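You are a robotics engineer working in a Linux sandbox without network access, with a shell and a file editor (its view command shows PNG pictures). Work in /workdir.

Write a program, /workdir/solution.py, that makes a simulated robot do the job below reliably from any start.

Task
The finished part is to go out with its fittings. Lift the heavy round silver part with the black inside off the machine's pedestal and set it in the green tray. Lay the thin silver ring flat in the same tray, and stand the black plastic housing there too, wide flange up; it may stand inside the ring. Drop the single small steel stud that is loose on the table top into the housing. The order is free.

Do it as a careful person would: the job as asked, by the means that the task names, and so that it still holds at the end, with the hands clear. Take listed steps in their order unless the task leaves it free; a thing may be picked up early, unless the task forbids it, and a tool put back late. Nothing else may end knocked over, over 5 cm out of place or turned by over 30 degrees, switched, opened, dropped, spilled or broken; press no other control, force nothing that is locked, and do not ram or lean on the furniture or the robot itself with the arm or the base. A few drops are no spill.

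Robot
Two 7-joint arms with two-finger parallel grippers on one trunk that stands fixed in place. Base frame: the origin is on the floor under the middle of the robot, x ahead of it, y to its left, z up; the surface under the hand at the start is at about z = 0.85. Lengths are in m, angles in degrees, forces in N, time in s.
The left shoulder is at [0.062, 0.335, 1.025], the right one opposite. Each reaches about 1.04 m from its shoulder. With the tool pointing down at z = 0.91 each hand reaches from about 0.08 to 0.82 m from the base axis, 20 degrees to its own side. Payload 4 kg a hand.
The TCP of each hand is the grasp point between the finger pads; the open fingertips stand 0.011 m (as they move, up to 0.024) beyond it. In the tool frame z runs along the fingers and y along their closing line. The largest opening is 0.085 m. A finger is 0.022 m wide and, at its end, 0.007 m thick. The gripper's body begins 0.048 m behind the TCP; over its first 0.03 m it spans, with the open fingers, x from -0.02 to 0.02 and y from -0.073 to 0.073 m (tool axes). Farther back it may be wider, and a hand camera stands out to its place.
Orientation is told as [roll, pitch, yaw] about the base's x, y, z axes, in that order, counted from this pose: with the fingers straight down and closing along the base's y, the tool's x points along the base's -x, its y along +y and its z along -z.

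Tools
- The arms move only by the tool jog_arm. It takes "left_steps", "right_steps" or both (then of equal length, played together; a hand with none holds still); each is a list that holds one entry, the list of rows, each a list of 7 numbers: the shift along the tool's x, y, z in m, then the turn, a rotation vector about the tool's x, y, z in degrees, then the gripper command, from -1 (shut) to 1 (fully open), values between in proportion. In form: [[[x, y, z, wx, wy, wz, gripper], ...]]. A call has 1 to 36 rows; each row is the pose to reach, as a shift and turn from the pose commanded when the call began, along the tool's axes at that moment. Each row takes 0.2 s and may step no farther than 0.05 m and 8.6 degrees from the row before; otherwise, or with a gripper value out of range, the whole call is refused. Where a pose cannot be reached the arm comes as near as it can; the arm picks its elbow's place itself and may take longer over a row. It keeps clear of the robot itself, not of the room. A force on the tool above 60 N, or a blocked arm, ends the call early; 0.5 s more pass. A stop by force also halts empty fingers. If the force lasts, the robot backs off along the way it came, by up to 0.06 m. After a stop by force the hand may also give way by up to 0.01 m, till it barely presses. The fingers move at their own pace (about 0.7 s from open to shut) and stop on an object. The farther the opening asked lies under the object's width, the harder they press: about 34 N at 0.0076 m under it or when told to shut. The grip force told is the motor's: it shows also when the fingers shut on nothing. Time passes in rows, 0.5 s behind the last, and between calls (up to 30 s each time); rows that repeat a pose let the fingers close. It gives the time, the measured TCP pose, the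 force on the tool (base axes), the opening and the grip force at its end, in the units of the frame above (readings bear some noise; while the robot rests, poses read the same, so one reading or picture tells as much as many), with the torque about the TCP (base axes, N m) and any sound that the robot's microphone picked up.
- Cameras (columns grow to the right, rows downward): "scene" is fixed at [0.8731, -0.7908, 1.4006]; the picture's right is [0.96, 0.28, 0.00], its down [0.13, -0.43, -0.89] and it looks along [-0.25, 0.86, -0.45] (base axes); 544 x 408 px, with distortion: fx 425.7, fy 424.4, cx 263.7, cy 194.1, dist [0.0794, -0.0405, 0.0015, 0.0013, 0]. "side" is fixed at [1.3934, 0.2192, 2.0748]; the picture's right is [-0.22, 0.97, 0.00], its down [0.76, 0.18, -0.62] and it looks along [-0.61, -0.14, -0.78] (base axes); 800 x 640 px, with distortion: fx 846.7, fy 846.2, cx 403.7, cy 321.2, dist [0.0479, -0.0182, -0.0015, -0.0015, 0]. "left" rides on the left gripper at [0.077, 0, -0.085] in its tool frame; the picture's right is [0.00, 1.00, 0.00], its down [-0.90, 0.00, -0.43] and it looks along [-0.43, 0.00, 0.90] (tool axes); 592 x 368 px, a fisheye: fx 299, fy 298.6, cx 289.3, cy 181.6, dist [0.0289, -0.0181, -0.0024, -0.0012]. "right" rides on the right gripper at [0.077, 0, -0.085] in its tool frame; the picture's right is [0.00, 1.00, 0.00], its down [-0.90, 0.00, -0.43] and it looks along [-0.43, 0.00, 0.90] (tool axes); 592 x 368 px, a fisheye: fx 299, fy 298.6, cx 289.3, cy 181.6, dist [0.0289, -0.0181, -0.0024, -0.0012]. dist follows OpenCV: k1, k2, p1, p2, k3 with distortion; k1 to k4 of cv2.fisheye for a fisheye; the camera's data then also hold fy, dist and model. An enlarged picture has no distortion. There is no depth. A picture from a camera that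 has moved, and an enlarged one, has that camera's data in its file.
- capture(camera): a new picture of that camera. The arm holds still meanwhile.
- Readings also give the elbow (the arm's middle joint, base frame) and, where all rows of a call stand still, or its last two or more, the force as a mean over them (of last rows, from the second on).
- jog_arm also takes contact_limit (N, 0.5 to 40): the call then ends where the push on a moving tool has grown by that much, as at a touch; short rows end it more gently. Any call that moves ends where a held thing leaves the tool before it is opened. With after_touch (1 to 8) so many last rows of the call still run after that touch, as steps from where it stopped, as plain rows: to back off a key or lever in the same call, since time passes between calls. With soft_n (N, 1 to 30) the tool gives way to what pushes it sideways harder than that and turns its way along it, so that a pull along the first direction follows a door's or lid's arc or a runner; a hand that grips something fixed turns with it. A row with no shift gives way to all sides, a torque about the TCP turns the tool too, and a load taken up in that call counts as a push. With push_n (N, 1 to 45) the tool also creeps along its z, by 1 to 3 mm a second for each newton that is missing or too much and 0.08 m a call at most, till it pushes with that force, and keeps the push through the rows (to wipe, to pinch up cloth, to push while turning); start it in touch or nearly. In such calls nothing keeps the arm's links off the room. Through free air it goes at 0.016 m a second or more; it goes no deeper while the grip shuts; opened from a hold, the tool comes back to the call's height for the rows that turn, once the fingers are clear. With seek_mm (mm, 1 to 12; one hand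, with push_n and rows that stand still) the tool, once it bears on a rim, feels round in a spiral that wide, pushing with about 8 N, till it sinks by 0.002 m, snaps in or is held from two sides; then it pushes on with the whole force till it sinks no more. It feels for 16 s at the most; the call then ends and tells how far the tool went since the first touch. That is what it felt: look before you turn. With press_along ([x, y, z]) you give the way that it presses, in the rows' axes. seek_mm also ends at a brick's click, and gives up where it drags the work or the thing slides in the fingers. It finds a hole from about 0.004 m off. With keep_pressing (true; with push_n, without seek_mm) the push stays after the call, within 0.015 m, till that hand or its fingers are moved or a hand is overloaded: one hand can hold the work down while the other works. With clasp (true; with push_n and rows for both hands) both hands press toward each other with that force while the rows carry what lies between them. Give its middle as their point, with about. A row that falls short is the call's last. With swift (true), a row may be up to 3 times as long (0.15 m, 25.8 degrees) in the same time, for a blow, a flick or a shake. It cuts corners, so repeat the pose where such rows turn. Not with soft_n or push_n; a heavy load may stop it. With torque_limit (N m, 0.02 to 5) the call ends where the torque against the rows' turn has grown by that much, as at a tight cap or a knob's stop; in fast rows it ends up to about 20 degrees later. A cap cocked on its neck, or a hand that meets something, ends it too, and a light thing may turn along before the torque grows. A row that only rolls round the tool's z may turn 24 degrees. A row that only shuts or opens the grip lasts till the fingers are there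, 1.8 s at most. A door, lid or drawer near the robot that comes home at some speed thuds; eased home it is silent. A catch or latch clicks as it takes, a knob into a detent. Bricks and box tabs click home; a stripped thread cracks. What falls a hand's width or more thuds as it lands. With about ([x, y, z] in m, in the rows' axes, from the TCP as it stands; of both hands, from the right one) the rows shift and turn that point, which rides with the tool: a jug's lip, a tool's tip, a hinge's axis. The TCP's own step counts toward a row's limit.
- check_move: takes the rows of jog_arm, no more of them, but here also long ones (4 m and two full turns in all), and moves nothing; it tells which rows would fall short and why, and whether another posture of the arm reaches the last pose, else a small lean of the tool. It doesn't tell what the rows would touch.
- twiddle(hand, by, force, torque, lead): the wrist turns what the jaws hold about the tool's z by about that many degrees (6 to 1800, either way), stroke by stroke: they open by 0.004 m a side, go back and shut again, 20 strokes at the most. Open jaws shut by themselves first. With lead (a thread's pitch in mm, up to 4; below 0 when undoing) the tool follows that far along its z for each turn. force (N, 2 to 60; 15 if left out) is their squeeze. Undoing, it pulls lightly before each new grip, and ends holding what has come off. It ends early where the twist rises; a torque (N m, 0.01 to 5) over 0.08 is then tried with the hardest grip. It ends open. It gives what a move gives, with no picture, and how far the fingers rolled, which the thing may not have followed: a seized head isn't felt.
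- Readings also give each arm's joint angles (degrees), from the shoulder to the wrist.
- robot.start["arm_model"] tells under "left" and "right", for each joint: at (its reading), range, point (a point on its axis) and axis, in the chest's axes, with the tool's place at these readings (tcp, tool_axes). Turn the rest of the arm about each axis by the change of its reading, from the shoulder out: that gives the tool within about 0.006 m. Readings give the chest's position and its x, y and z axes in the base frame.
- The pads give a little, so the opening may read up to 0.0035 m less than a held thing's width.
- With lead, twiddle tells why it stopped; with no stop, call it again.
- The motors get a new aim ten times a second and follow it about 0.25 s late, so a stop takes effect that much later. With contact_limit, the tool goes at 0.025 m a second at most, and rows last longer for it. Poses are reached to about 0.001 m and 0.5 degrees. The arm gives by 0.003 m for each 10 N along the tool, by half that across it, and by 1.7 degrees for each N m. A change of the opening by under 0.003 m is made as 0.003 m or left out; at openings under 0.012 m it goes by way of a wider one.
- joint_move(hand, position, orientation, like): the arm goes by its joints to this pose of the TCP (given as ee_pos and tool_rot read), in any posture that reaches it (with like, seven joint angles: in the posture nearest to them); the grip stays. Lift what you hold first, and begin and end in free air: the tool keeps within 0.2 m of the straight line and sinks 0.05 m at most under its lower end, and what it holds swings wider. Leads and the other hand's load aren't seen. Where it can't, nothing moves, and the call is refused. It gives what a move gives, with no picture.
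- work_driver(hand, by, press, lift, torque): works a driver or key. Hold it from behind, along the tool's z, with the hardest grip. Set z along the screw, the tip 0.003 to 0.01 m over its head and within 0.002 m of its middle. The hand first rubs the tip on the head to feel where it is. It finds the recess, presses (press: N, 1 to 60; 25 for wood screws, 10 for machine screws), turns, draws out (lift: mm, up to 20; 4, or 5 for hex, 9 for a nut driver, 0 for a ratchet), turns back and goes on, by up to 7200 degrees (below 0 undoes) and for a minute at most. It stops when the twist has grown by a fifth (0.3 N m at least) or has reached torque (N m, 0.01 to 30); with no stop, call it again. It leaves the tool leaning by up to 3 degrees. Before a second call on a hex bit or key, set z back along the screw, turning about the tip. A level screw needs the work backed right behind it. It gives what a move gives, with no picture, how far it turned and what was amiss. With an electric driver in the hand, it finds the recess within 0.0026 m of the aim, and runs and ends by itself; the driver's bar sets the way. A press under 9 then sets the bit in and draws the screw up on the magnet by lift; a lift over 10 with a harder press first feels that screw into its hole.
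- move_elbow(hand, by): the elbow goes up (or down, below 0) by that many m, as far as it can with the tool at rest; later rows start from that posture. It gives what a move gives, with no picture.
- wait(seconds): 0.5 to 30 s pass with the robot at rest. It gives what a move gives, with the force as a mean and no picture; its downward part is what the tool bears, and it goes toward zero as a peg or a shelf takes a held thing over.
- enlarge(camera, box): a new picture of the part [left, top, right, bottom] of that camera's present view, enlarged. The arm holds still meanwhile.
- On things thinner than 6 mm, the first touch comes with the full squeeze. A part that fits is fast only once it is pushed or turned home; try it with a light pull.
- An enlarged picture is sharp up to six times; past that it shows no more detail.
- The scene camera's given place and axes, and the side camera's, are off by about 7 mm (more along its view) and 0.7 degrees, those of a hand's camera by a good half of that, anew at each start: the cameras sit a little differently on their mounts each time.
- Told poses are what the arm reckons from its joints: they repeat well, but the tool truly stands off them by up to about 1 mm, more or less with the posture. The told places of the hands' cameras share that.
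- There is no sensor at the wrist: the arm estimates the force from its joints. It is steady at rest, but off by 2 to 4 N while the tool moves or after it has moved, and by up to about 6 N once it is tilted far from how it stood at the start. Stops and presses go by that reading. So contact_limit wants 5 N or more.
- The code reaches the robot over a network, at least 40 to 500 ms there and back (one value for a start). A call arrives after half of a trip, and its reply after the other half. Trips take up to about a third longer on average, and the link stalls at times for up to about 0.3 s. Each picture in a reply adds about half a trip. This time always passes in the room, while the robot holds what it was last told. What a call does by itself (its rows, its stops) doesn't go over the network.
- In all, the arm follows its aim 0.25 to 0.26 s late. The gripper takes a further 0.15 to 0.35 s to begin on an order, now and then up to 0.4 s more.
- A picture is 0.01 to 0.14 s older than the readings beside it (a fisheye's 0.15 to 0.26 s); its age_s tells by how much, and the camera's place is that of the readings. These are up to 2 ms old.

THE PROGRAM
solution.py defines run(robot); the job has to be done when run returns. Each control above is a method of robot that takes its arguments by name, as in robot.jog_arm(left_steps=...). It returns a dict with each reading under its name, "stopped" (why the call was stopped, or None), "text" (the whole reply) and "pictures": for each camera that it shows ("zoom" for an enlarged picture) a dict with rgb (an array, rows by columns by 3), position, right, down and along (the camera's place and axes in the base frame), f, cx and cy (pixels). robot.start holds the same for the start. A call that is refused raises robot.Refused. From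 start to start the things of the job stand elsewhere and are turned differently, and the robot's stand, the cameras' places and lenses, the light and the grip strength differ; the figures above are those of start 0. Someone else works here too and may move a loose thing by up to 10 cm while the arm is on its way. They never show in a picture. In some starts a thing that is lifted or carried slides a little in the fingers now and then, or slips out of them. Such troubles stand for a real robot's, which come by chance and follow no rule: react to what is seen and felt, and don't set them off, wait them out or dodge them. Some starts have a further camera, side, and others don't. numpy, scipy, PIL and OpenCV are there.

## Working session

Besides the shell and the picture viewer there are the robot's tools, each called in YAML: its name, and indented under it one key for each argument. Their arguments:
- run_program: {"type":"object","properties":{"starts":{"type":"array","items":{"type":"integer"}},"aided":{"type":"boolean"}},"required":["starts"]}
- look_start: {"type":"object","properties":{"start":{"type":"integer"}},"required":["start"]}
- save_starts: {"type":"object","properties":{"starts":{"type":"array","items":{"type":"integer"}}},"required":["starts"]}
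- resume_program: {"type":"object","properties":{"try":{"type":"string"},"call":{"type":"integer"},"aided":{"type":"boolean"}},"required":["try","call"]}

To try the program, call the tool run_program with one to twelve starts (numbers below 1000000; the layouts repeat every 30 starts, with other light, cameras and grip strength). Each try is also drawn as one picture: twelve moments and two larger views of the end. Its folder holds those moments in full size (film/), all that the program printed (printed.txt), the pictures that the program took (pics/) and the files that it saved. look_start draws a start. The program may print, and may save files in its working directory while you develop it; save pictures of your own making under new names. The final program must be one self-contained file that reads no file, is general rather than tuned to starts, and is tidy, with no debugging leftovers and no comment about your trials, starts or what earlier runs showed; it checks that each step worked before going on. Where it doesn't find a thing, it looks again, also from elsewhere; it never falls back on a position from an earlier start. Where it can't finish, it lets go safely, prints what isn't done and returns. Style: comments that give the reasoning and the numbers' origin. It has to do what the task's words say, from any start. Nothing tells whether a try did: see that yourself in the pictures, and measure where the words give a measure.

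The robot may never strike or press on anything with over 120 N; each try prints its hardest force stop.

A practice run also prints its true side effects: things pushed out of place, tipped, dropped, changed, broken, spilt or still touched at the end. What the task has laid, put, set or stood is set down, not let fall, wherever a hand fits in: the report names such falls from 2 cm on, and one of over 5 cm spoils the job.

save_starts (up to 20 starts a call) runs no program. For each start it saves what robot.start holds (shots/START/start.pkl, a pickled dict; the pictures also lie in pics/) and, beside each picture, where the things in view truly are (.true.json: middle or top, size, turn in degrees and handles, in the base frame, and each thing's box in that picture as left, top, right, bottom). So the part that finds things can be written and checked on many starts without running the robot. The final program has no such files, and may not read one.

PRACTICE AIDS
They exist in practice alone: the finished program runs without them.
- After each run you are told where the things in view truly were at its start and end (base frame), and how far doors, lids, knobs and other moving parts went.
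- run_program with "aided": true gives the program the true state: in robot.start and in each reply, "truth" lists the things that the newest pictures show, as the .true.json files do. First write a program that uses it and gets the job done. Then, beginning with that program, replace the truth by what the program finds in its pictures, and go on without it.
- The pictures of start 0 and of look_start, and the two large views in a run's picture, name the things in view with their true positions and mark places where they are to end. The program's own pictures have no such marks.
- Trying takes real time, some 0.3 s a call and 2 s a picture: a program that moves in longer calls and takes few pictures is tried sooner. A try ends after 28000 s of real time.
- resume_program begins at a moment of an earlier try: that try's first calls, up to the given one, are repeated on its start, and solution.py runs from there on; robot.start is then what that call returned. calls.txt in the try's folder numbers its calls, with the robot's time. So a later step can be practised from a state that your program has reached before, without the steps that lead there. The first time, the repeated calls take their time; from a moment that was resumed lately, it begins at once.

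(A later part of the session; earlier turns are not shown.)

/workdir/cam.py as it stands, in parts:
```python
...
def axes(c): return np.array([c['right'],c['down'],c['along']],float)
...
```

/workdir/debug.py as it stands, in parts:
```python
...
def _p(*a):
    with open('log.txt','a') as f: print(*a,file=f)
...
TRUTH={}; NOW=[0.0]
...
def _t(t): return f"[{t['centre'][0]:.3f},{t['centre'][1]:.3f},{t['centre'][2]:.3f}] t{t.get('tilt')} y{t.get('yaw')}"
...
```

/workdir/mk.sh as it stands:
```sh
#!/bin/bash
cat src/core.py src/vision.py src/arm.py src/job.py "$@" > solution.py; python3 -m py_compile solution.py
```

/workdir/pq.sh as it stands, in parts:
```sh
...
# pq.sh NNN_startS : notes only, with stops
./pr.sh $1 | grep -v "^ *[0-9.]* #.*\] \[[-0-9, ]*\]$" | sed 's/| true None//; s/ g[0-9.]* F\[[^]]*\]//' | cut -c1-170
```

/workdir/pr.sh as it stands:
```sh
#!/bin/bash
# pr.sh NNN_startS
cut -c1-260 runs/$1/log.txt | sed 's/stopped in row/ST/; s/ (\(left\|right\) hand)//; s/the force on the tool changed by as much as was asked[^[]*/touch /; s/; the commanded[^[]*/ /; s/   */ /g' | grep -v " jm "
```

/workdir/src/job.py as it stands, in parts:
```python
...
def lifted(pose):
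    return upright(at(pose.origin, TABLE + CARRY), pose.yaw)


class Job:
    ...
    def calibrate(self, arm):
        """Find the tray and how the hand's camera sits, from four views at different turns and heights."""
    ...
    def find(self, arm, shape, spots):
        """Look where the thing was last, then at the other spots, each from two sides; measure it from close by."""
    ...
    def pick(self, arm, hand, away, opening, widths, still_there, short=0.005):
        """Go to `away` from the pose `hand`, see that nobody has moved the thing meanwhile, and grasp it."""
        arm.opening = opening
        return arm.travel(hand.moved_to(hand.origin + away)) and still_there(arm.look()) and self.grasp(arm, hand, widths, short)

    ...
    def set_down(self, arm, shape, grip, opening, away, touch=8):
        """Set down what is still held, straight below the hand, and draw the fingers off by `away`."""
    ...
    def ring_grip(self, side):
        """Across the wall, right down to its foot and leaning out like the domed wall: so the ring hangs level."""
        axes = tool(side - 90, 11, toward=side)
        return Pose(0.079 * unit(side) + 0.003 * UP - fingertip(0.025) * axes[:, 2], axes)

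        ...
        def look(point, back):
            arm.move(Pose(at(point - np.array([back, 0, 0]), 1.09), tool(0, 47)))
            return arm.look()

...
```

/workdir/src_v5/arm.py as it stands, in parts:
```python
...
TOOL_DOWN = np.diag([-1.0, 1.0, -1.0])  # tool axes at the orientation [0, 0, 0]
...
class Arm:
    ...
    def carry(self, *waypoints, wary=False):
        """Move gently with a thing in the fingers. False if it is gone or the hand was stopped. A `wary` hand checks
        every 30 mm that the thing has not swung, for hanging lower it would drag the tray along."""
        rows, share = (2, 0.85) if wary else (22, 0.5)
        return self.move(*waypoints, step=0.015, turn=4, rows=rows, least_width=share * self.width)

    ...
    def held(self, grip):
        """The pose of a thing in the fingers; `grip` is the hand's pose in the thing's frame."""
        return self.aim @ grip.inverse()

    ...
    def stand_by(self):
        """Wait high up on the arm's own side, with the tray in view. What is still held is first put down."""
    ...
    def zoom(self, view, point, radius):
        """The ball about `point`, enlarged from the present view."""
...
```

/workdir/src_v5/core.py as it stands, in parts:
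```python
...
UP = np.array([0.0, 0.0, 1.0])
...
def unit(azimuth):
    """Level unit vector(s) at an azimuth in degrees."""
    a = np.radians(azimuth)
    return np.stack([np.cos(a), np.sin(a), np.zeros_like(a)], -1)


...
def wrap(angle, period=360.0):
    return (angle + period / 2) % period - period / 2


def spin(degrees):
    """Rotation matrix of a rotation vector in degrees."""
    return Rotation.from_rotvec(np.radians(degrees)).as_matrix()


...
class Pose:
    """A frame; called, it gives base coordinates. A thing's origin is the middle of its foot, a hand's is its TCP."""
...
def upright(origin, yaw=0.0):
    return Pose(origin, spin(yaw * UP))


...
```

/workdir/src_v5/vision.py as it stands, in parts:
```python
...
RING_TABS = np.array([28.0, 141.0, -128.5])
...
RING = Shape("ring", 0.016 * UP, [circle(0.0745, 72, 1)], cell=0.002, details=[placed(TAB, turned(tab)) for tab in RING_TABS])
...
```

run_program:
  starts: [21,23,91,92,93,95,96,97,98,99,100,101]

```text
start 21: the program ran to its end; ended at 875 s after 445 calls; force stops 0; side effects: round part tipped; housing tipped; outfeed tray tipped; housing on the floor; outfeed tray was pushed out of place; round part is still touched; picture: runs/042_start21/film.png
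truly, at the start (base frame, m): round part middle [0.93, -0.135, 0.992], turned -90.0 degrees; outfeed tray top [0.43, 0.0, 0.854], turned -90.0 degrees; bezel ring middle [0.644, -0.193, 0.865], turned 6.0 degrees; plastic housing middle [0.316, 0.337, 0.9], turned -85.0 degrees; spare stud middle [0.454, -0.326, 0.86], turned -24.0 degrees; outfeed tray middle [0.43, 0.0, 0.862], turned -90.0 degrees
truly, at the end (base frame, m): round part middle [0.18, 0.301, 0.888], turned 45.0 degrees; outfeed tray top [0.19, 0.411, 0.814], turned -90.0 degrees; bezel ring middle [0.133, 0.215, 0.811], turned 93.0 degrees; plastic housing middle [0.0, 0.529, 0.033], turned -130.0 degrees; spare stud middle [0.454, -0.326, 0.86], turned -24.0 degrees; outfeed tray middle [0.184, 0.411, 0.82], turned -90.0 degrees
truly, parts that move: first chain link turns from -4 (shut) to 46 (open) degrees: 1.5 at the start, 1.5 to 2.7 on the way, 2.7 at the end; second chain link turns from -4 (shut) to 46 (open) degrees: -1.7 at the start, -4 to -1.7 on the way, -4 at the end; third chain link turns from -4 (shut) to 46 (open) degrees: 44.4 at the start, 44.4 to 45.5 on the way, 45.5 at the end; eighth chain link turns from -4 (shut) to 46 (open) degrees: 0 at the start, 0 to 0 on the way, 0 at the end; ninth chain link turns from -4 (shut) to 46 (open) degrees: 0 at the start, 0 to 0 on the way, 0 at the end; seventh chain link turns from -4 (shut) to 46 (open) degrees: -0 at the start, -0 to -0 on the way, -0 at the end; fourth chain link turns from -4 (shut) to 46 (open) degrees: 45.6 at the start, 45.6 to 45.6 on the way, 45.6 at the end; tenth chain link turns from -4 (shut) to 46 (open) degrees: 0 at the start, 0 to 0 on the way, 0 at the end
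Not done, laying the ring: the ring does not lie in the tray.
Not done, standing the housing: the housing was not found.
Not done, dropping the stud: the stud has no standing housing to go into.
Not done, setting the part: the round part was not found.
Not done, the last check: the housing was not found.

start 23: the program ran to its end; ended at 702 s after 425 calls; force stops 0; side effects: none; picture: runs/042_start23/film.png
truly, at the start (base frame, m): round part middle [0.93, -0.135, 0.992], turned -90.0 degrees; outfeed tray top [0.406, 0.0, 0.854], turned -90.0 degrees; bezel ring middle [0.636, -0.12, 0.865], turned -90.0 degrees; plastic housing middle [0.466, 0.31, 0.9], turned 99.0 degrees; spare stud middle [0.454, -0.231, 0.86], turned -54.0 degrees; outfeed tray middle [0.406, 0.0, 0.862], turned -90.0 degrees
truly, at the end (base frame, m): round part middle [0.405, -0.091, 0.884], turned 21.0 degrees; outfeed tray top [0.406, 0.0, 0.854], turned -90.0 degrees; bezel ring middle [0.404, 0.082, 0.869], turned -40.0 degrees; plastic housing middle [0.399, 0.083, 0.904], turned 22.0 degrees; spare stud middle [0.402, 0.085, 0.868], turned -54.0 degrees
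truly, parts that move: first chain link turns from -4 (shut) to 46 (open) degrees: 1.5 at the start, 1.5 to 2.7 on the way, 2.7 at the end; second chain link turns from -4 (shut) to 46 (open) degrees: -1.7 at the start, -4 to -1.7 on the way, -4 at the end; third chain link turns from -4 (shut) to 46 (open) degrees: 44.4 at the start, 44.4 to 45.5 on the way, 45.5 at the end; eighth chain link turns from -4 (shut) to 46 (open) degrees: 0 at the start, 0 to 0 on the way, 0 at the end; ninth chain link turns from -4 (shut) to 46 (open) degrees: 0 at the start, 0 to 0 on the way, 0 at the end; seventh chain link turns from -4 (shut) to 46 (open) degrees: -0 at the start, -0 to -0 on the way, -0 at the end; tenth chain link turns from -4 (shut) to 46 (open) degrees: 0 at the start, 0 to 0 on the way, 0 at the end; fourth chain link turns from -4 (shut) to 46 (open) degrees: 45.6 at the start, 45.6 to 45.6 on the way, 45.6 at the end

start 91: the program ran to its end; ended at 590 s after 304 calls; force stops 0; side effects: none; picture: runs/042_start91/film.png
truly, at the start (base frame, m): round part middle [0.93, -0.135, 0.992], turned -90.0 degrees; outfeed tray top [0.412, 0.0, 0.854], turned -90.0 degrees; bezel ring middle [0.642, -0.12, 0.865], turned -90.0 degrees; plastic housing middle [0.422, 0.326, 0.9], turned -167.0 degrees; spare stud middle [0.317, -0.261, 0.86], turned -112.0 degrees; outfeed tray middle [0.412, 0.0, 0.862], turned -90.0 degrees
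truly, at the end (base frame, m): round part middle [0.408, -0.093, 0.884], turned 22.0 degrees; outfeed tray top [0.412, 0.0, 0.854], turned -90.0 degrees; bezel ring middle [0.409, 0.083, 0.869], turned -23.0 degrees; plastic housing middle [0.42, 0.086, 0.904], turned -169.0 degrees; spare stud middle [0.42, 0.072, 0.864], turned -128.0 degrees
truly, parts that move: first chain link turns from -4 (shut) to 46 (open) degrees: 1.5 at the start, 1.5 to 2.7 on the way, 2.7 at the end; second chain link turns from -4 (shut) to 46 (open) degrees: -1.7 at the start, -4 to -1.7 on the way, -4 at the end; third chain link turns from -4 (shut) to 46 (open) degrees: 44.4 at the start, 44.4 to 45.6 on the way, 45.6 at the end; eighth chain link turns from -4 (shut) to 46 (open) degrees: 0 at the start, 0 to 0 on the way, 0 at the end; ninth chain link turns from -4 (shut) to 46 (open) degrees: 0 at the start, 0 to 0 on the way, 0 at the end; seventh chain link turns from -4 (shut) to 46 (open) degrees: -0 at the start, -0 to -0 on the way, -0 at the end; fourth chain link turns from -4 (shut) to 46 (open) degrees: 45.6 at the start, 45.6 to 45.6 on the way, 45.6 at the end; tenth chain link turns from -4 (shut) to 46 (open) degrees: 0 at the start, 0 to 0 on the way, 0 at the end

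start 92: the program ran to its end; ended at 565 s after 281 calls; force stops 0; side effects: none; picture: runs/042_start92/film.png
truly, at the start (base frame, m): round part middle [0.93, -0.085, 0.992], turned -90.0 degrees; outfeed tray top [0.421, 0.05, 0.854], turned -90.0 degrees; bezel ring middle [0.645, -0.162, 0.865], turned -83.0 degrees; plastic housing middle [0.307, 0.354, 0.9], turned 88.0 degrees; spare stud middle [0.294, -0.398, 0.86], turned -142.0 degrees; outfeed tray middle [0.421, 0.05, 0.862], turned -90.0 degrees
truly, at the end (base frame, m): round part middle [0.419, -0.038, 0.884], turned 17.0 degrees; outfeed tray top [0.421, 0.05, 0.854], turned -90.0 degrees; bezel ring middle [0.421, 0.134, 0.869], turned -29.0 degrees; plastic housing middle [0.416, 0.135, 0.904], turned 21.0 degrees; spare stud middle [0.429, 0.131, 0.864], turned -110.0 degrees
truly, parts that move: first chain link turns from -4 (shut) to 46 (open) degrees: 1.5 at the start, 1.5 to 2.7 on the way, 2.7 at the end; second chain link turns from -4 (shut) to 46 (open) degrees: -1.7 at the start, -4 to -1.7 on the way, -4 at the end; third chain link turns from -4 (shut) to 46 (open) degrees: 44.4 at the start, 44.4 to 45.4 on the way, 45.4 at the end; eighth chain link turns from -4 (shut) to 46 (open) degrees: 0 at the start, 0 to 0 on the way, 0 at the end; ninth chain link turns from -4 (shut) to 46 (open) degrees: 0 at the start, 0 to 0 on the way, 0 at the end; seventh chain link turns from -4 (shut) to 46 (open) degrees: -0 at the start, -0 to -0 on the way, -0 at the end; fourth chain link turns from -4 (shut) to 46 (open) degrees: 45.6 at the start, 45.6 to 45.6 on the way, 45.6 at the end; tenth chain link turns from -4 (shut) to 46 (open) degrees: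 0 at the start, 0 to 0 on the way, 0 at the end

start 93: the program ran to its end; ended at 514 s after 280 calls; force stops 0; side effects: none; picture: runs/042_start93/film.png
truly, at the start (base frame, m): round part middle [0.93, -0.184, 0.992], turned -90.0 degrees; outfeed tray top [0.419, -0.05, 0.854], turned -90.0 degrees; bezel ring middle [0.642, -0.152, 0.865], turned 92.0 degrees; plastic housing middle [0.374, 0.299, 0.9], turned -13.0 degrees; spare stud middle [0.312, -0.412, 0.86], turned 13.0 degrees; outfeed tray middle [0.419, -0.05, 0.862], turned -90.0 degrees
truly, at the end (base frame, m): round part middle [0.416, -0.141, 0.884], turned 18.0 degrees; outfeed tray top [0.419, -0.05, 0.854], turned -90.0 degrees; bezel ring middle [0.422, 0.031, 0.869], turned 145.0 degrees; plastic housing middle [0.413, 0.039, 0.904], turned -13.0 degrees; spare stud middle [0.407, 0.042, 0.864], turned 56.0 degrees
truly, parts that move: first chain link turns from -4 (shut) to 46 (open) degrees: 1.5 at the start, 1.5 to 2.7 on the way, 2.7 at the end; second chain link turns from -4 (shut) to 46 (open) degrees: -1.7 at the start, -4 to -1.7 on the way, -4 at the end; third chain link turns from -4 (shut) to 46 (open) degrees: 44.4 at the start, 44.4 to 45.5 on the way, 45.4 at the end; fourth chain link turns from -4 (shut) to 46 (open) degrees: 45.6 at the start, 45.6 to 45.6 on the way, 45.6 at the end; eighth chain link turns from -4 (shut) to 46 (open) degrees: 0 at the start, 0 to 0 on the way, 0 at the end; seventh chain link turns from -4 (shut) to 46 (open) degrees: -0 at the start, -0 to -0 on the way, -0 at the end; ninth chain link turns from -4 (shut) to 46 (open) degrees: 0 at the start, 0 to 0 on the way, 0 at the end; sixth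 chain link turns from -4 (shut) to 46 (open) degrees: 44.5 at the start, 44.5 to 44.7 on the way, 44.7 at the end

start 95: the program ran to its end; ended at 504 s after 299 calls; force stops 0; side effects: none; picture: runs/042_start95/film.png
truly, at the start (base frame, m): round part middle [0.93, -0.135, 0.992], turned -90.0 degrees; outfeed tray top [0.399, 0.0, 0.854], turned -90.0 degrees; bezel ring middle [0.628, -0.25, 0.865], turned 175.0 degrees; plastic housing middle [0.368, 0.355, 0.9], turned -86.0 degrees; spare stud middle [0.276, -0.227, 0.86], turned -45.0 degrees; outfeed tray middle [0.399, 0.0, 0.862], turned -90.0 degrees
truly, at the end (base frame, m): round part middle [0.396, -0.088, 0.884], turned 24.0 degrees; outfeed tray top [0.399, 0.0, 0.854], turned -90.0 degrees; bezel ring middle [0.402, 0.081, 0.869], turned -119.0 degrees; plastic housing middle [0.399, 0.093, 0.904], turned -88.0 degrees; spare stud middle [0.397, 0.09, 0.868], turned -70.0 degrees
truly, parts that move: first chain link turns from -4 (shut) to 46 (open) degrees: 1.5 at the start, 1.5 to 2.7 on the way, 2.7 at the end; second chain link turns from -4 (shut) to 46 (open) degrees: -1.7 at the start, -4 to -1.7 on the way, -4 at the end; third chain link turns from -4 (shut) to 46 (open) degrees: 44.4 at the start, 44.4 to 45.5 on the way, 45.5 at the end; eighth chain link turns from -4 (shut) to 46 (open) degrees: 0 at the start, 0 to 0 on the way, 0 at the end; ninth chain link turns from -4 (shut) to 46 (open) degrees: 0 at the start, 0 to 0 on the way, 0 at the end; seventh chain link turns from -4 (shut) to 46 (open) degrees: -0 at the start, -0 to -0 on the way, -0 at the end; fourth chain link turns from -4 (shut) to 46 (open) degrees: 45.6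 at the start, 45.6 to 45.6 on the way, 45.6 at the end; tenth chain link turns from -4 (shut) to 46 (open) degrees: 0 at the start, 0 to 0 on the way, 0 at the end

start 96: the program ran to its end; ended at 502 s after 280 calls; force stops 0; side effects: round part was let fall 2 cm into its place; picture: runs/042_start96/film.png
truly, at the start (base frame, m): round part middle [0.93, -0.085, 0.992], turned -90.0 degrees; outfeed tray top [0.408, 0.05, 0.854], turned -90.0 degrees; bezel ring middle [0.638, -0.07, 0.865], turned -90.0 degrees; plastic housing middle [0.432, 0.37, 0.9], turned 178.0 degrees; spare stud middle [0.433, -0.328, 0.86], turned 56.0 degrees; outfeed tray middle [0.408, 0.05, 0.862], turned -90.0 degrees
truly, at the end (base frame, m): round part middle [0.406, -0.034, 0.884], turned 22.0 degrees; outfeed tray top [0.408, 0.05, 0.854], turned -90.0 degrees; bezel ring middle [0.411, 0.13, 0.869], turned -40.0 degrees; plastic housing middle [0.414, 0.135, 0.904], turned 177.0 degrees; spare stud middle [0.412, 0.137, 0.868], turned 45.0 degrees; outfeed tray middle [0.408, 0.05, 0.862], turned -90.0 degrees
truly, parts that move: first chain link turns from -4 (shut) to 46 (open) degrees: 1.5 at the start, 1.5 to 2.7 on the way, 2.7 at the end; second chain link turns from -4 (shut) to 46 (open) degrees: -1.7 at the start, -4 to -1.7 on the way, -4 at the end; third chain link turns from -4 (shut) to 46 (open) degrees: 44.4 at the start, 44.4 to 45.4 on the way, 45.4 at the end; eighth chain link turns from -4 (shut) to 46 (open) degrees: 0 at the start, 0 to 0 on the way, 0 at the end; ninth chain link turns from -4 (shut) to 46 (open) degrees: 0 at the start, 0 to 0 on the way, 0 at the end; seventh chain link turns from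 -4 (shut) to 46 (open) degrees: -0 at the start, -0 to -0 on the way, -0 at the end; tenth chain link turns from -4 (shut) to 46 (open) degrees: 0 at the start, 0 to 0 on the way, 0 at the end; fourth chain link turns from -4 (shut) to 46 (open) degrees: 45.6 at the start, 45.6 to 45.6 on the way, 45.6 at the end

start 97: the program ran to its end; ended at 616 s after 359 calls; force stops 0; side effects: none; picture: runs/042_start97/film.png
truly, at the start (base frame, m): round part middle [0.93, -0.134, 0.992], turned -90.0 degrees; outfeed tray top [0.309, 0.0, 0.854], turned -90.0 degrees; bezel ring middle [0.548, -0.103, 0.865], turned 6.0 degrees; plastic housing middle [0.346, 0.309, 0.9], turned -167.0 degrees; spare stud middle [0.397, -0.49, 0.86], turned 109.0 degrees; outfeed tray middle [0.309, 0.0, 0.862], turned -90.0 degrees
truly, at the end (base frame, m): round part middle [0.306, -0.089, 0.884], turned -29.0 degrees; outfeed tray top [0.309, 0.0, 0.854], turned -90.0 degrees; bezel ring middle [0.309, 0.081, 0.869], turned 60.0 degrees; plastic housing middle [0.315, 0.087, 0.904], turned -167.0 degrees; spare stud middle [0.319, 0.11, 0.864], turned 35.0 degrees
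truly, parts that move: first chain link turns from -4 (shut) to 46 (open) degrees: 1.5 at the start, 1.5 to 2.7 on the way, 2.7 at the end; second chain link turns from -4 (shut) to 46 (open) degrees: -1.7 at the start, -4 to -1.7 on the way, -4 at the end; third chain link turns from -4 (shut) to 46 (open) degrees: 44.4 at the start, 44.4 to 45.6 on the way, 45.4 at the end; eighth chain link turns from -4 (shut) to 46 (open) degrees: 0 at the start, 0 to 0 on the way, 0 at the end; ninth chain link turns from -4 (shut) to 46 (open) degrees: 0 at the start, 0 to 0 on the way, 0 at the end; seventh chain link turns from -4 (shut) to 46 (open) degrees: -0 at the start, -0 to -0 on the way, -0 at the end; fourth chain link turns from -4 (shut) to 46 (open) degrees: 45.6 at the start, 45.6 to 45.6 on the way, 45.6 at the end; tenth chain link turns from -4 (shut) to 46 (open) degrees: 0 at the start, 0 to 0 on the way, 0 at the end

start 98: the program ran to its end; ended at 554 s after 279 calls; force stops 0; side effects: none; picture: runs/042_start98/film.png
truly, at the start (base frame, m): round part middle [0.93, -0.135, 0.992], turned -90.0 degrees; outfeed tray top [0.406, 0.0, 0.854], turned -90.0 degrees; bezel ring middle [0.636, -0.12, 0.865], turned -90.0 degrees; plastic housing middle [0.38, 0.316, 0.9], turned 10.0 degrees; spare stud middle [0.316, -0.383, 0.86], turned -43.0 degrees; outfeed tray middle [0.406, 0.0, 0.862], turned -90.0 degrees
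truly, at the end (base frame, m): round part middle [0.403, -0.086, 0.884], turned 23.0 degrees; outfeed tray top [0.406, 0.0, 0.854], turned -90.0 degrees; bezel ring middle [0.409, 0.082, 0.869], turned -40.0 degrees; plastic housing middle [0.4, 0.085, 0.904], turned 13.0 degrees; spare stud middle [0.404, 0.084, 0.868], turned -55.0 degrees
truly, parts that move: first chain link turns from -4 (shut) to 46 (open) degrees: 1.5 at the start, 1.5 to 2.7 on the way, 2.7 at the end; second chain link turns from -4 (shut) to 46 (open) degrees: -1.7 at the start, -4 to -1.7 on the way, -4 at the end; third chain link turns from -4 (shut) to 46 (open) degrees: 44.4 at the start, 44.4 to 45.5 on the way, 45.5 at the end; eighth chain link turns from -4 (shut) to 46 (open) degrees: 0 at the start, 0 to 0 on the way, 0 at the end; ninth chain link turns from -4 (shut) to 46 (open) degrees: 0 at the start, 0 to 0 on the way, 0 at the end; seventh chain link turns from -4 (shut) to 46 (open) degrees: -0 at the start, -0 to -0 on the way, -0 at the end; fourth chain link turns from -4 (shut) to 46 (open) degrees: 45.6 at the start, 45.6 to 45.6 on the way, 45.6 at the end; tenth chain link turns from -4 (shut) to 46 (open) degrees: 0 at the start, 0 to 0 on the way, 0 at the end

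start 99: the program ran to its end; ended at 707 s after 414 calls; force stops 0; side effects: none; picture: runs/042_start99/film.png
truly, at the start (base frame, m): round part middle [0.93, -0.185, 0.992], turned -90.0 degrees; outfeed tray top [0.429, -0.05, 0.854], turned -90.0 degrees; bezel ring middle [0.646, -0.256, 0.865], turned 93.0 degrees; plastic housing middle [0.428, 0.232, 0.9], turned 174.0 degrees; spare stud middle [0.309, -0.321, 0.86], turned 0.0 degrees; outfeed tray middle [0.429, -0.05, 0.862], turned -90.0 degrees
truly, at the end (base frame, m): round part middle [0.425, -0.138, 0.884], turned 16.0 degrees; outfeed tray top [0.429, -0.05, 0.854], turned -90.0 degrees; bezel ring middle [0.431, 0.031, 0.869], turned 146.0 degrees; plastic housing middle [0.42, 0.038, 0.904], turned -4.0 degrees; spare stud middle [0.436, 0.039, 0.864], turned -55.0 degrees
truly, parts that move: first chain link turns from -4 (shut) to 46 (open) degrees: 1.5 at the start, 1.5 to 2.7 on the way, 2.7 at the end; second chain link turns from -4 (shut) to 46 (open) degrees: -1.7 at the start, -4 to -1.7 on the way, -4 at the end; third chain link turns from -4 (shut) to 46 (open) degrees: 44.4 at the start, 44.4 to 45.4 on the way, 45.4 at the end; fourth chain link turns from -4 (shut) to 46 (open) degrees: 45.6 at the start, 45.6 to 45.6 on the way, 45.6 at the end; eighth chain link turns from -4 (shut) to 46 (open) degrees: 0 at the start, 0 to 0 on the way, 0 at the end; seventh chain link turns from -4 (shut) to 46 (open) degrees: -0 at the start, -0 to -0 on the way, -0 at the end; ninth chain link turns from -4 (shut) to 46 (open) degrees: 0 at the start, 0 to 0 on the way, 0 at the end; sixth chain link turns from -4 (shut) to 46 (open) degrees: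 44.5 at the start, 44.5 to 44.7 on the way, 44.7 at the end

start 100: the program ran to its end; ended at 473 s after 285 calls; force stops 0; side effects: none; picture: runs/042_start100/film.png
truly, at the start (base frame, m): round part middle [0.98, -0.084, 0.992], turned -90.0 degrees; outfeed tray top [0.359, 0.05, 0.854], turned -90.0 degrees; bezel ring middle [0.627, -0.115, 0.865], turned -6.0 degrees; plastic housing middle [0.387, 0.376, 0.9], turned 178.0 degrees; spare stud middle [0.543, -0.351, 0.86], turned -24.0 degrees; outfeed tray middle [0.359, 0.05, 0.862], turned -90.0 degrees
truly, at the end (base frame, m): round part middle [0.356, -0.039, 0.884], turned 35.0 degrees; outfeed tray top [0.359, 0.05, 0.854], turned -90.0 degrees; bezel ring middle [0.361, 0.133, 0.869], turned 48.0 degrees; plastic housing middle [0.366, 0.136, 0.904], turned 177.0 degrees; spare stud middle [0.362, 0.138, 0.864], turned -30.0 degrees; outfeed tray middle [0.359, 0.05, 0.862], turned -90.0 degrees
truly, parts that move: first chain link turns from -4 (shut) to 46 (open) degrees: 1.5 at the start, 1.5 to 2.7 on the way, 2.7 at the end; second chain link turns from -4 (shut) to 46 (open) degrees: -1.7 at the start, -4 to -1.7 on the way, -4 at the end; third chain link turns from -4 (shut) to 46 (open) degrees: 44.4 at the start, 44.4 to 45.4 on the way, 45.4 at the end; eighth chain link turns from -4 (shut) to 46 (open) degrees: 0 at the start, 0 to 0 on the way, 0 at the end; ninth chain link turns from -4 (shut) to 46 (open) degrees: 0 at the start, 0 to 0 on the way, 0 at the end; seventh chain link turns from -4 (shut) to 46 (open) degrees: -0 at the start, -0 to -0 on the way, -0 at the end; fourth chain link turns from -4 (shut) to 46 (open)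 degrees: 45.6 at the start, 45.6 to 45.6 on the way, 45.6 at the end; tenth chain link turns from -4 (shut) to 46 (open) degrees: 0 at the start, 0 to 0 on the way, 0 at the end

start 101: the program ran to its end; ended at 468 s after 283 calls; force stops 0; side effects: none; picture: runs/042_start101/film.png
truly, at the start (base frame, m): round part middle [0.93, -0.135, 0.992], turned -90.0 degrees; outfeed tray top [0.344, 0.0, 0.854], turned -90.0 degrees; bezel ring middle [0.599, -0.228, 0.865], turned -88.0 degrees; plastic housing middle [0.476, 0.289, 0.9], turned 171.0 degrees; spare stud middle [0.421, -0.49, 0.86], turned 159.0 degrees; outfeed tray middle [0.344, 0.0, 0.862], turned -90.0 degrees
truly, at the end (base frame, m): round part middle [0.342, -0.093, 0.884], turned 41.0 degrees; outfeed tray top [0.344, 0.0, 0.854], turned -90.0 degrees; bezel ring middle [0.345, 0.083, 0.869], turned -35.0 degrees; plastic housing middle [0.351, 0.085, 0.904], turned 172.0 degrees; spare stud middle [0.348, 0.087, 0.868], turned 176.0 degrees
truly, parts that move: first chain link turns from -4 (shut) to 46 (open) degrees: 1.5 at the start, 1.5 to 2.7 on the way, 2.7 at the end; second chain link turns from -4 (shut) to 46 (open) degrees: -1.7 at the start, -4 to -1.7 on the way, -4 at the end; third chain link turns from -4 (shut) to 46 (open) degrees: 44.4 at the start, 44.4 to 45.5 on the way, 45.5 at the end; eighth chain link turns from -4 (shut) to 46 (open) degrees: 0 at the start, 0 to 0 on the way, 0 at the end; ninth chain link turns from -4 (shut) to 46 (open) degrees: 0 at the start, 0 to 0 on the way, 0 at the end; seventh chain link turns from -4 (shut) to 46 (open) degrees: -0 at the start, -0 to -0 on the way, -0 at the end;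 fourth chain link turns from -4 (shut) to 46 (open) degrees: 45.6 at the start, 45.6 to 45.6 on the way, 45.6 at the end; tenth chain link turns from -4 (shut) to 46 (open) degrees: 0 at the start, 0 to 0 on the way, 0 at the end
```

```bash
cd /workdir && ./pr.sh 042_start21 | awk '$1<420' | sed 's/| true None//' | cut -c1-190
```

```text
 21.5 calibrated green tray: [0.4302 0.0004 0.85 ] t0.0 y90.2 [ 0.0028 -0.0012 -0.0032 -0.2052 -0.2435 0.2736] 1.0 
 52.5 calibrated green tray: [ 0.4287 -0.0017 0.85 ] t0.0 y89.7 [ 0.0005 0.0029 0.0021 0.0332 0.0533 -0.6482] 1.0 
 56.5 sighting ring: [ 0.6409 -0.1936 0.8527] t3.3 y5.7 0.9773 
 66.1 measured ring: [ 0.6401 -0.1933 0.8498] t1.1 y5.4 0.9167 
 76.2 unmoved ring: [ 0.6401 -0.1942 0.85 ] t0.0 y5.4 0.94 0.001 
 80.6 #53 r [ 0.5685 -0.2132 0.8767] [-11.1, 0.1, -74.0] w0.0065 g19.7 F[0.2, 0.2, 0.5] [8, 46, -11, 71, 8, 75, 87]
 82.0 #54 r [ 0.5684 -0.2134 0.923 ] [-10.9, 0.0, -74.1] w0.0 g14.5 F[-1.1, 0.4, -0.3] ST 4: the held thing left the tool [8, 43, -11, 67, 8, 81, 88]
 83.2 #55 r [ 0.5684 -0.2134 0.9229] [-10.9, 0.0, -74.1] w0.0 g14.5 F[-0.8, 0.5, -0.3] [8, 43, -11, 67, 8, 81, 88]
 84.4 #56 r [ 0.5684 -0.2134 0.923 ] [-10.9, 0.0, -74.1] w0.0 g14.9 F[-0.7, 0.4, -0.3] [8, 43, -11, 67, 8, 81, 88]
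 85.8 #57 r [ 0.5682 -0.2129 0.9594] [-10.8, 0.0, -74.1] w0.0 g14.5 F[-0.1, -0.8, 0.4] [8, 42, -11, 63, 7, 86, 88]
 92.9 sighting ring: [ 0.6358 -0.1958 0.8525] t3.7 y4.8 0.9792 
 102.0 measured ring: [ 0.6348 -0.1955 0.85 ] t1.3 y5.0 0.9062 
 112.0 unmoved ring: [ 0.6347 -0.1969 0.85 ] t0.0 y5.0 0.93 0.0013 
 116.4 #77 r [ 0.563 -0.2163 0.8769] [-11.1, 0.2, -74.2] w0.0065 g20.3 F[0.8, 0.8, 0.1] [7, 45, -11, 72, 8, 74, 87]
 117.9 #78 r [ 0.563 -0.2163 0.9228] [-11.1, 0.0, -74.2] w0.0094 g19.8 F[0.9, 0.3, -2.5] [7, 43, -11, 68, 8, 81, 88]
 119.6 #79 r [ 0.4762 -0.2303 0.9232] [-10.3, 0.0, -61.5] w0.0 g16.4 F[0.6, -0.9, 1.1] ST 7: the held thing left the tool [5, 31, -15, 90, 10, 70, 95]
 120.8 #80 r [ 0.4762 -0.2303 0.9232] [-10.3, 0.0, -61.5] w0.0 g15.9 F[1.3, -1.0, 0.3] [5, 31, -15, 90, 10, 70, 95]
 122.0 #81 r [ 0.4761 -0.2303 0.9232] [-10.3, 0.0, -61.5] w0.0 g15.8 F[1.1, -1.0, 0.5] [5, 31, -15, 90, 10, 70, 95]
 123.4 #82 r [ 0.4761 -0.2307 0.9591] [-10.2, 0.0, -61.5] w0.0 g16.6 F[-0.5, 0.0, 0.0] [5, 29, -16, 87, 10, 76, 96]
 130.3 sighting ring: [ 0.5822 -0.1996 0.8663] t10.1 y9.8 0.9375 
 139.9 measured ring: [ 0.5815 -0.1984 0.8645] t10.1 y10.0 0.9062 
 150.0 unmoved ring: [ 0.581 -0.1996 0.8645] t10.1 y10.0 0.82 0.0013 
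 154.4 #102 r [ 0.5146 -0.2207 0.9002] [-18.5, 6.9, -74.6] w0.0076 g19.6 F[-0.4, 1.6, 1.2] [3, 44, -14, 73, 3, 82, 91]
 155.7 #103 r [ 0.51 -0.2188 0.9235] [-11.0, 0.1, -73.8] w0.0097 g19.7 F[0.1, -0.3, -2.2] [7, 36, -12, 81, 7, 75, 86]
 158.3 #104 r [ 0.3752 -0.2496 0.9229] [-10.9, -0.3, -47.3] w0.0079 g19.8 F[0.4, 0.3, -3.7] [4, 20, -18, 110, 12, 62, 104]
 162.7 #105 r [0.4035 0.0109 0.9228] [-10.7, -0.1, -20.3] w0.0079 g19.8 F[0.4, -0.6, -2.7] [33, 40, -26, 78, 20, 77, 98]
 163.9 #106 r [0.4038 0.0102 0.9231] [-10.7, -0.1, -20.3] w0.0079 g19.9 F[0.5, -0.4, -2.4] [33, 40, -26, 78, 20, 77, 98]
 165.0 watch green tray: [0.3489 0.1715 0.85 ] t0.0 y96.1 6934 
 168.5 #109 r [0.3144 0.1826 0.9224] [-10.9, -0.2, -20.4] w0.0076 g19.4 F[0.4, -3.0, -1.5] [54, 53, -26, 52, 20, 90, 85]
 169.7 #110 r [0.3148 0.183 0.9228] [-10.8, -0.2, -20.4] w0.0076 g20.1 F[0.8, -3.2, -1.0] [54, 53, -26, 52, 20, 90, 85]
 171.4 #111 r [0.3145 0.1827 0.9131] [-10.7, 0.0, -20.3] w0.0072 g19.7 F[0.8, -0.8, -0.2] ST 5: touch [54, 53, -26, 53, 20, 89, 85]
 182.1 sighting ring: [0.346 0.2409 0.8761] t15.9 y59.6 0.9792 
 191.3 measured ring: [0.3449 0.2419 0.8727] t16.1 y59.0 0.9375 
 194.1 watch green tray: [0.2482 0.3395 0.85 ] t0.0 y100.1 5583 
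 200.6 unmoved ring: [0.3442 0.2433 0.8727] t16.1 y59.0 0.77 0.0016 
 205.0 #133 r [0.2806 0.2456 0.9174] [-27.1, 0.0, -92.9] w0.0083 g20.1 F[-0.4, -0.5, -0.2] [52, 61, -19, 38, -8, 94, 24]
 206.6 #134 r [0.2697 0.2448 0.9218] [-11.2, -0.1, -92.2] w0.0104 g20.0 F[0.9, -0.5, -2.8] [60, 52, -14, 51, 0, 82, 19]
 209.8 #135 r [0.1795 0.1938 0.9219] [-11.4, -0.8, -51.5] w0.0108 g20.0 F[5.7, -3.4, -3.4] [63, 46, -22, 65, 9, 81, 46]
 211.0 #136 r [0.1841 0.2171 0.9217] [-11.3, -0.9, -45.2] w0.0112 g19.5 F[3.4, -4.0, -2.6] ['right OOR: row 3 (row 3: the arm would meet the other arm; short by 0.013 m and 3.0 degrees)'] [6
 212.2 #137 r [0.1841 0.2171 0.9217] [-11.3, -0.9, -45.2] w0.0112 g20.1 F[3.5, -3.9, -2.5] [65, 50, -23, 57, 11, 86, 51]
 213.3 watch green tray: [0.2109 0.3932 0.85 ] t0.0 y91.6 929 
 214.3 #140 r [0.1846 0.2166 0.9229] [-10.9, 0.4, -45.2] w0.0108 g19.6 F[2.7, -2.1, -2.2] [64, 49, -23, 58, 11, 84, 52]
 215.5 #141 r [0.1846 0.2166 0.9228] [-10.9, 0.3, -45.3] w0.0108 g19.6 F[3.0, -2.1, -2.1] [64, 49, -23, 58, 11, 84, 52]
 217.9 #142 r [0.1849 0.2164 0.9016] [-10.3, 0.1, -45.5] w0.0104 g19.6 F[2.7, -2.0, -0.6] ST 9: touch [64, 50, -23, 61, 11, 80, 51]
 227.9 sighting ring: [0.2489 0.2546 0.8787] t8.2 y92.1 0.8542 
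 237.0 measured ring: [0.2475 0.2553 0.8766] t5.7 y93.3 0.875 
 245.4 unmoved ring: [0.2472 0.2553 0.8766] t5.7 y93.3 0.61 0.0003 
 249.6 #164 r [0.1704 0.2425 0.8971] [-8.3, 4.4, -79.6] w0.0076 g20.3 F[1.3, -0.4, 0.5] [65, 45, -18, 69, 4, 66, 22]
 250.6 #165 r [0.1711 0.2441 0.9232] [-11.9, 0.6, -78.9] w0.0076 g19.6 F[-0.4, -1.1, -2.8] [65, 48, -18, 59, 2, 79, 22]
 252.2 #166 r [0.1643 0.2312 0.9228] [-11.3, 0.5, -68.5] w0.0076 g20.1 F[0.8, 1.7, -1.9] ['right OOR: row 5 (row 5: the arm would meet the other arm; short by 0.006 m and 5.0 degrees)'] [65,
 253.4 #167 r [0.1644 0.2313 0.9225] [-11.3, 0.5, -68.5] w0.0076 g19.0 F[0.5, 1.8, -1.7] [65, 48, -20, 60, 5, 79, 30]
 255.4 #170 r [0.1645 0.2313 0.9226] [-11.4, 0.5, -68.5] w0.0076 g19.5 F[-0.1, 2.0, -3.1] [65, 48, -20, 60, 5, 80, 30]
 256.6 #171 r [0.1645 0.2313 0.9225] [-11.4, 0.5, -68.5] w0.0076 g20.0 F[0.3, 1.2, -2.8] [65, 48, -20, 60, 5, 80, 30]
 257.4 #172 r [0.1645 0.2313 0.9226] [-11.4, 0.5, -68.5] w0.0076 g19.6 F[0.1, 0.6, -2.4] ['right OOR: row 1 (row 1: the arm would meet the other arm; short by 0.003 m and 0.0 degrees)'] [65,
 277.9 sighting housing: [0.3032 0.3079 0.8961] t41.3 y124.4 0.3064 
 292.3 sighting housing: [0.2687 0.2065 0.8876] t44.3 y-92.8 0.4631 
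 307.7 sighting housing: [0.2272 0.2707 0.8448] t59.0 y24.6 0.369 
 321.2 sighting housing: [0.2739 0.2875 1.1105] t73.1 y53.3 0.4712 
 338.6 sighting housing: [0.1803 0.4162 0.8575] t30.8 y23.0 0.2577 
 356.1 sighting housing: [0.4329 0.5022 0.8918] t65.5 y148.0 0.3565 
 390.8 sighting round part: [ 0.9251 -0.1347 0.9629] t2.2 y11.7 0.8333 
 393.5 measured round part: [ 0.9258 -0.1355 0.9619] t1.2 y-48.0 0.8 
 399.6 #212 r [ 0.8566 -0.1361 1.0897] [-0.2, 47.0, 179.9] w0.0853 g0.1 F[0.1, 0.1, 0.6] [44, 67, 103, 54, -90, 68, 14]
 407.5 #217 r [ 0.909 -0.1986 1.0128] [-0.5, 52.1, 167.6] w0.0299 g0.1 F[1.8, 0.2, 0.8] ST 13: touch [41, 77, 104, 54, -91, 56, 4]
 409.1 #218 r [ 0.909 -0.1997 1.0156] [-0.3, 52.0, 167.4] w0.0187 g19.9 F[3.0, -1.1, 2.8] [41, 77, 104, 54, -90, 57, 3]
 413.7 #219 r [ 0.8795 -0.2179 1.0167] [0.0, 51.8, -172.3] w0.018 g19.0 F[3.2, 2.9, -0.7] [40, 71, 94, 70, -109, 62, 46]
 419.9 sighting round part: [ 0.8817 -0.1488 0.9662] t6.4 y149.6 0.8426 
```

View /workdir/runs/042_start21/film.png

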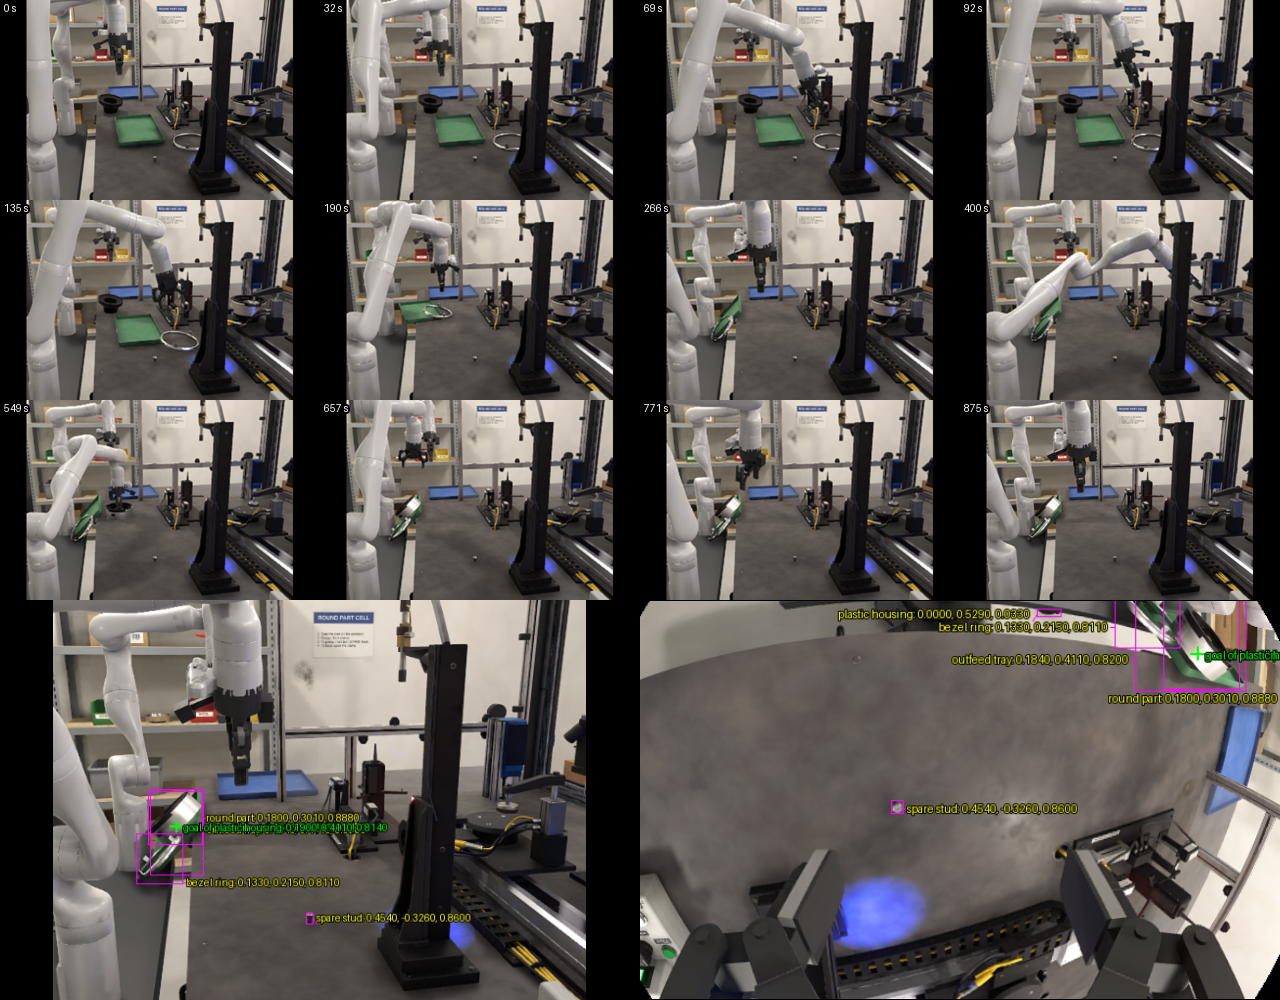

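```bash
cd /workdir && ./pr.sh 042_start96 | tail -22 | sed 's/| true None//' | cut -c1-170 | head -14; cat > x11.py <<'E'

def _run(robot):
    job=Job(robot); arm=job.right
    job.calibrate(job.left); job.calibrate(job.right)
    def tell(tag):
        v=arm.look(); w=job.left.look(); mid=arm.held(grip)(RING.middle); job.left.zoom(w,mid,0.13)
        _p('TELL',tag,'hand',arm.hand.origin,np.round(Rotation.from_matrix(arm.hand.axes@TOOL_DOWN).as_euler('xyz',degrees=True),1),'w',arm.width,'belief',mid,round(arm.held(grip).tilt,1),'true',_t(TRUTH['bezel ring']))
    for k in range(2):
        ring=job.find(arm,RING,[[0.58,-0.18]])
        side=min(range(100,276,3),key=lambda way:abs(way-195)+1000*(np.abs(wrap(way-ring.yaw-RING_TABS)).min()<20))-ring.yaw
        grip=job.ring_grip(side)
        if not job.pick(arm,ring@grip,0.036*UP,0.025,(0.004,0.013),lambda v:True): continue
        up=lifted(ring); ok=arm.carry(up@grip); tell('lifted')
        up=upright([0.45,-0.32,up.origin[2]],250-side); ok=ok and arm.carry(up@grip); tell('beside')
        for a in (12,24):
            h=up@grip; ok=ok and arm.carry(Pose(h.origin,spin(a*unit(250+90))@h.axes)); tell(f'raised {a}')
        ok and arm.carry(up@grip); tell('back')
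        job.set_down(arm,RING,grip,0.025,0.036*UP)
    arm.stand_by()
E
./mk.sh debug.py x11.py
```

```text
 367.8 #213 r [ 0.8683 -0.1048 1.0081] [-2.6, 40.6, 178.7] w0.062 g41.6 F[0.6, -1.1, -10.3] [42, 72, 100, 47, -90, 69, 8]
 368.7 #214 r [ 0.8637 -0.1071 1.0075] [-2.8, 43.5, 178.8] w0.062 g41.6 F[0.0, -0.9, -11.7] [45, 73, 99, 54, -92, 65, 13]
 369.5 #215 r [ 0.8585 -0.1095 1.0144] [-3.5, 46.3, 178.2] w0.062 g41.9 F[0.6, -2.1, -14.8] [48, 73, 100, 60, -95, 63, 17]
 371.4 #216 r [ 0.855 -0.1117 1.0252] [-3.7, 49.0, 177.6] w0.062 g41.4 F[2.6, -1.3, -12.3] [50, 73, 101, 64, -96, 61, 19]
 372.6 #217 r [ 0.8549 -0.1113 1.036 ] [-3.7, 48.9, 177.7] w0.062 g41.5 F[0.3, -1.4, -13.1] [49, 72, 101, 63, -95, 61, 18]
 373.7 #218 r [ 0.8546 -0.1115 1.047 ] [-3.8, 49.0, 177.6] w0.062 g41.3 F[-0.1, -1.8, -12.5] [49, 71, 101, 62, -94, 62, 18]
 374.9 #219 r [ 0.8548 -0.1117 1.0573] [-3.7, 48.9, 177.7] w0.062 g41.3 F[1.6, -1.6, -13.7] [48, 71, 103, 60, -94, 64, 17]
 380.6 #220 r [ 0.6206 -0.1103 1.0589] [0.0, 32.0, -145.4] w0.062 g41.5 F[1.7, 2.0, -13.7] [63, 54, 103, 90, -83, 88, 67]
 383.0 #221 r [ 0.6205 -0.1102 1.0575] [-0.2, 31.9, -145.4] w0.062 g41.2 F[2.0, 1.0, -13.0] [60, 32, 70, 90, -58, 60, 58]
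 385.5 #222 r [ 0.6208 -0.1112 0.9344] [-0.1, 32.0, -145.4] w0.062 g41.6 F[0.8, -0.7, -11.5] [54, 39, 60, 102, -74, 48, 75]
 391.4 #223 r [ 0.4181 -0.0438 0.9349] [-0.4, 31.1, -89.4] w0.062 g41.8 F[1.2, 0.5, -13.7] [54, 27, 49, 113, -61, 62, 118]
 392.2 #224 r [ 0.4079 -0.0398 0.9352] [0.0, 32.0, -86.8] w0.062 g40.9 F[0.3, 1.1, -13.5] [54, 26, 48, 114, -61, 62, 121]
 393.5 #225 r [ 0.4081 -0.0403 0.9351] [-0.1, 31.9, -86.9] w0.062 g41.6 F[0.7, 0.9, -13.6] [54, 26, 48, 114, -61, 62, 121]
 396.2 in hand round part: [ 0.4093 -0.0377 0.8919] t1.6 y123.2 0.9857 [ 0.0004 0.0012 -0.0033] 
```

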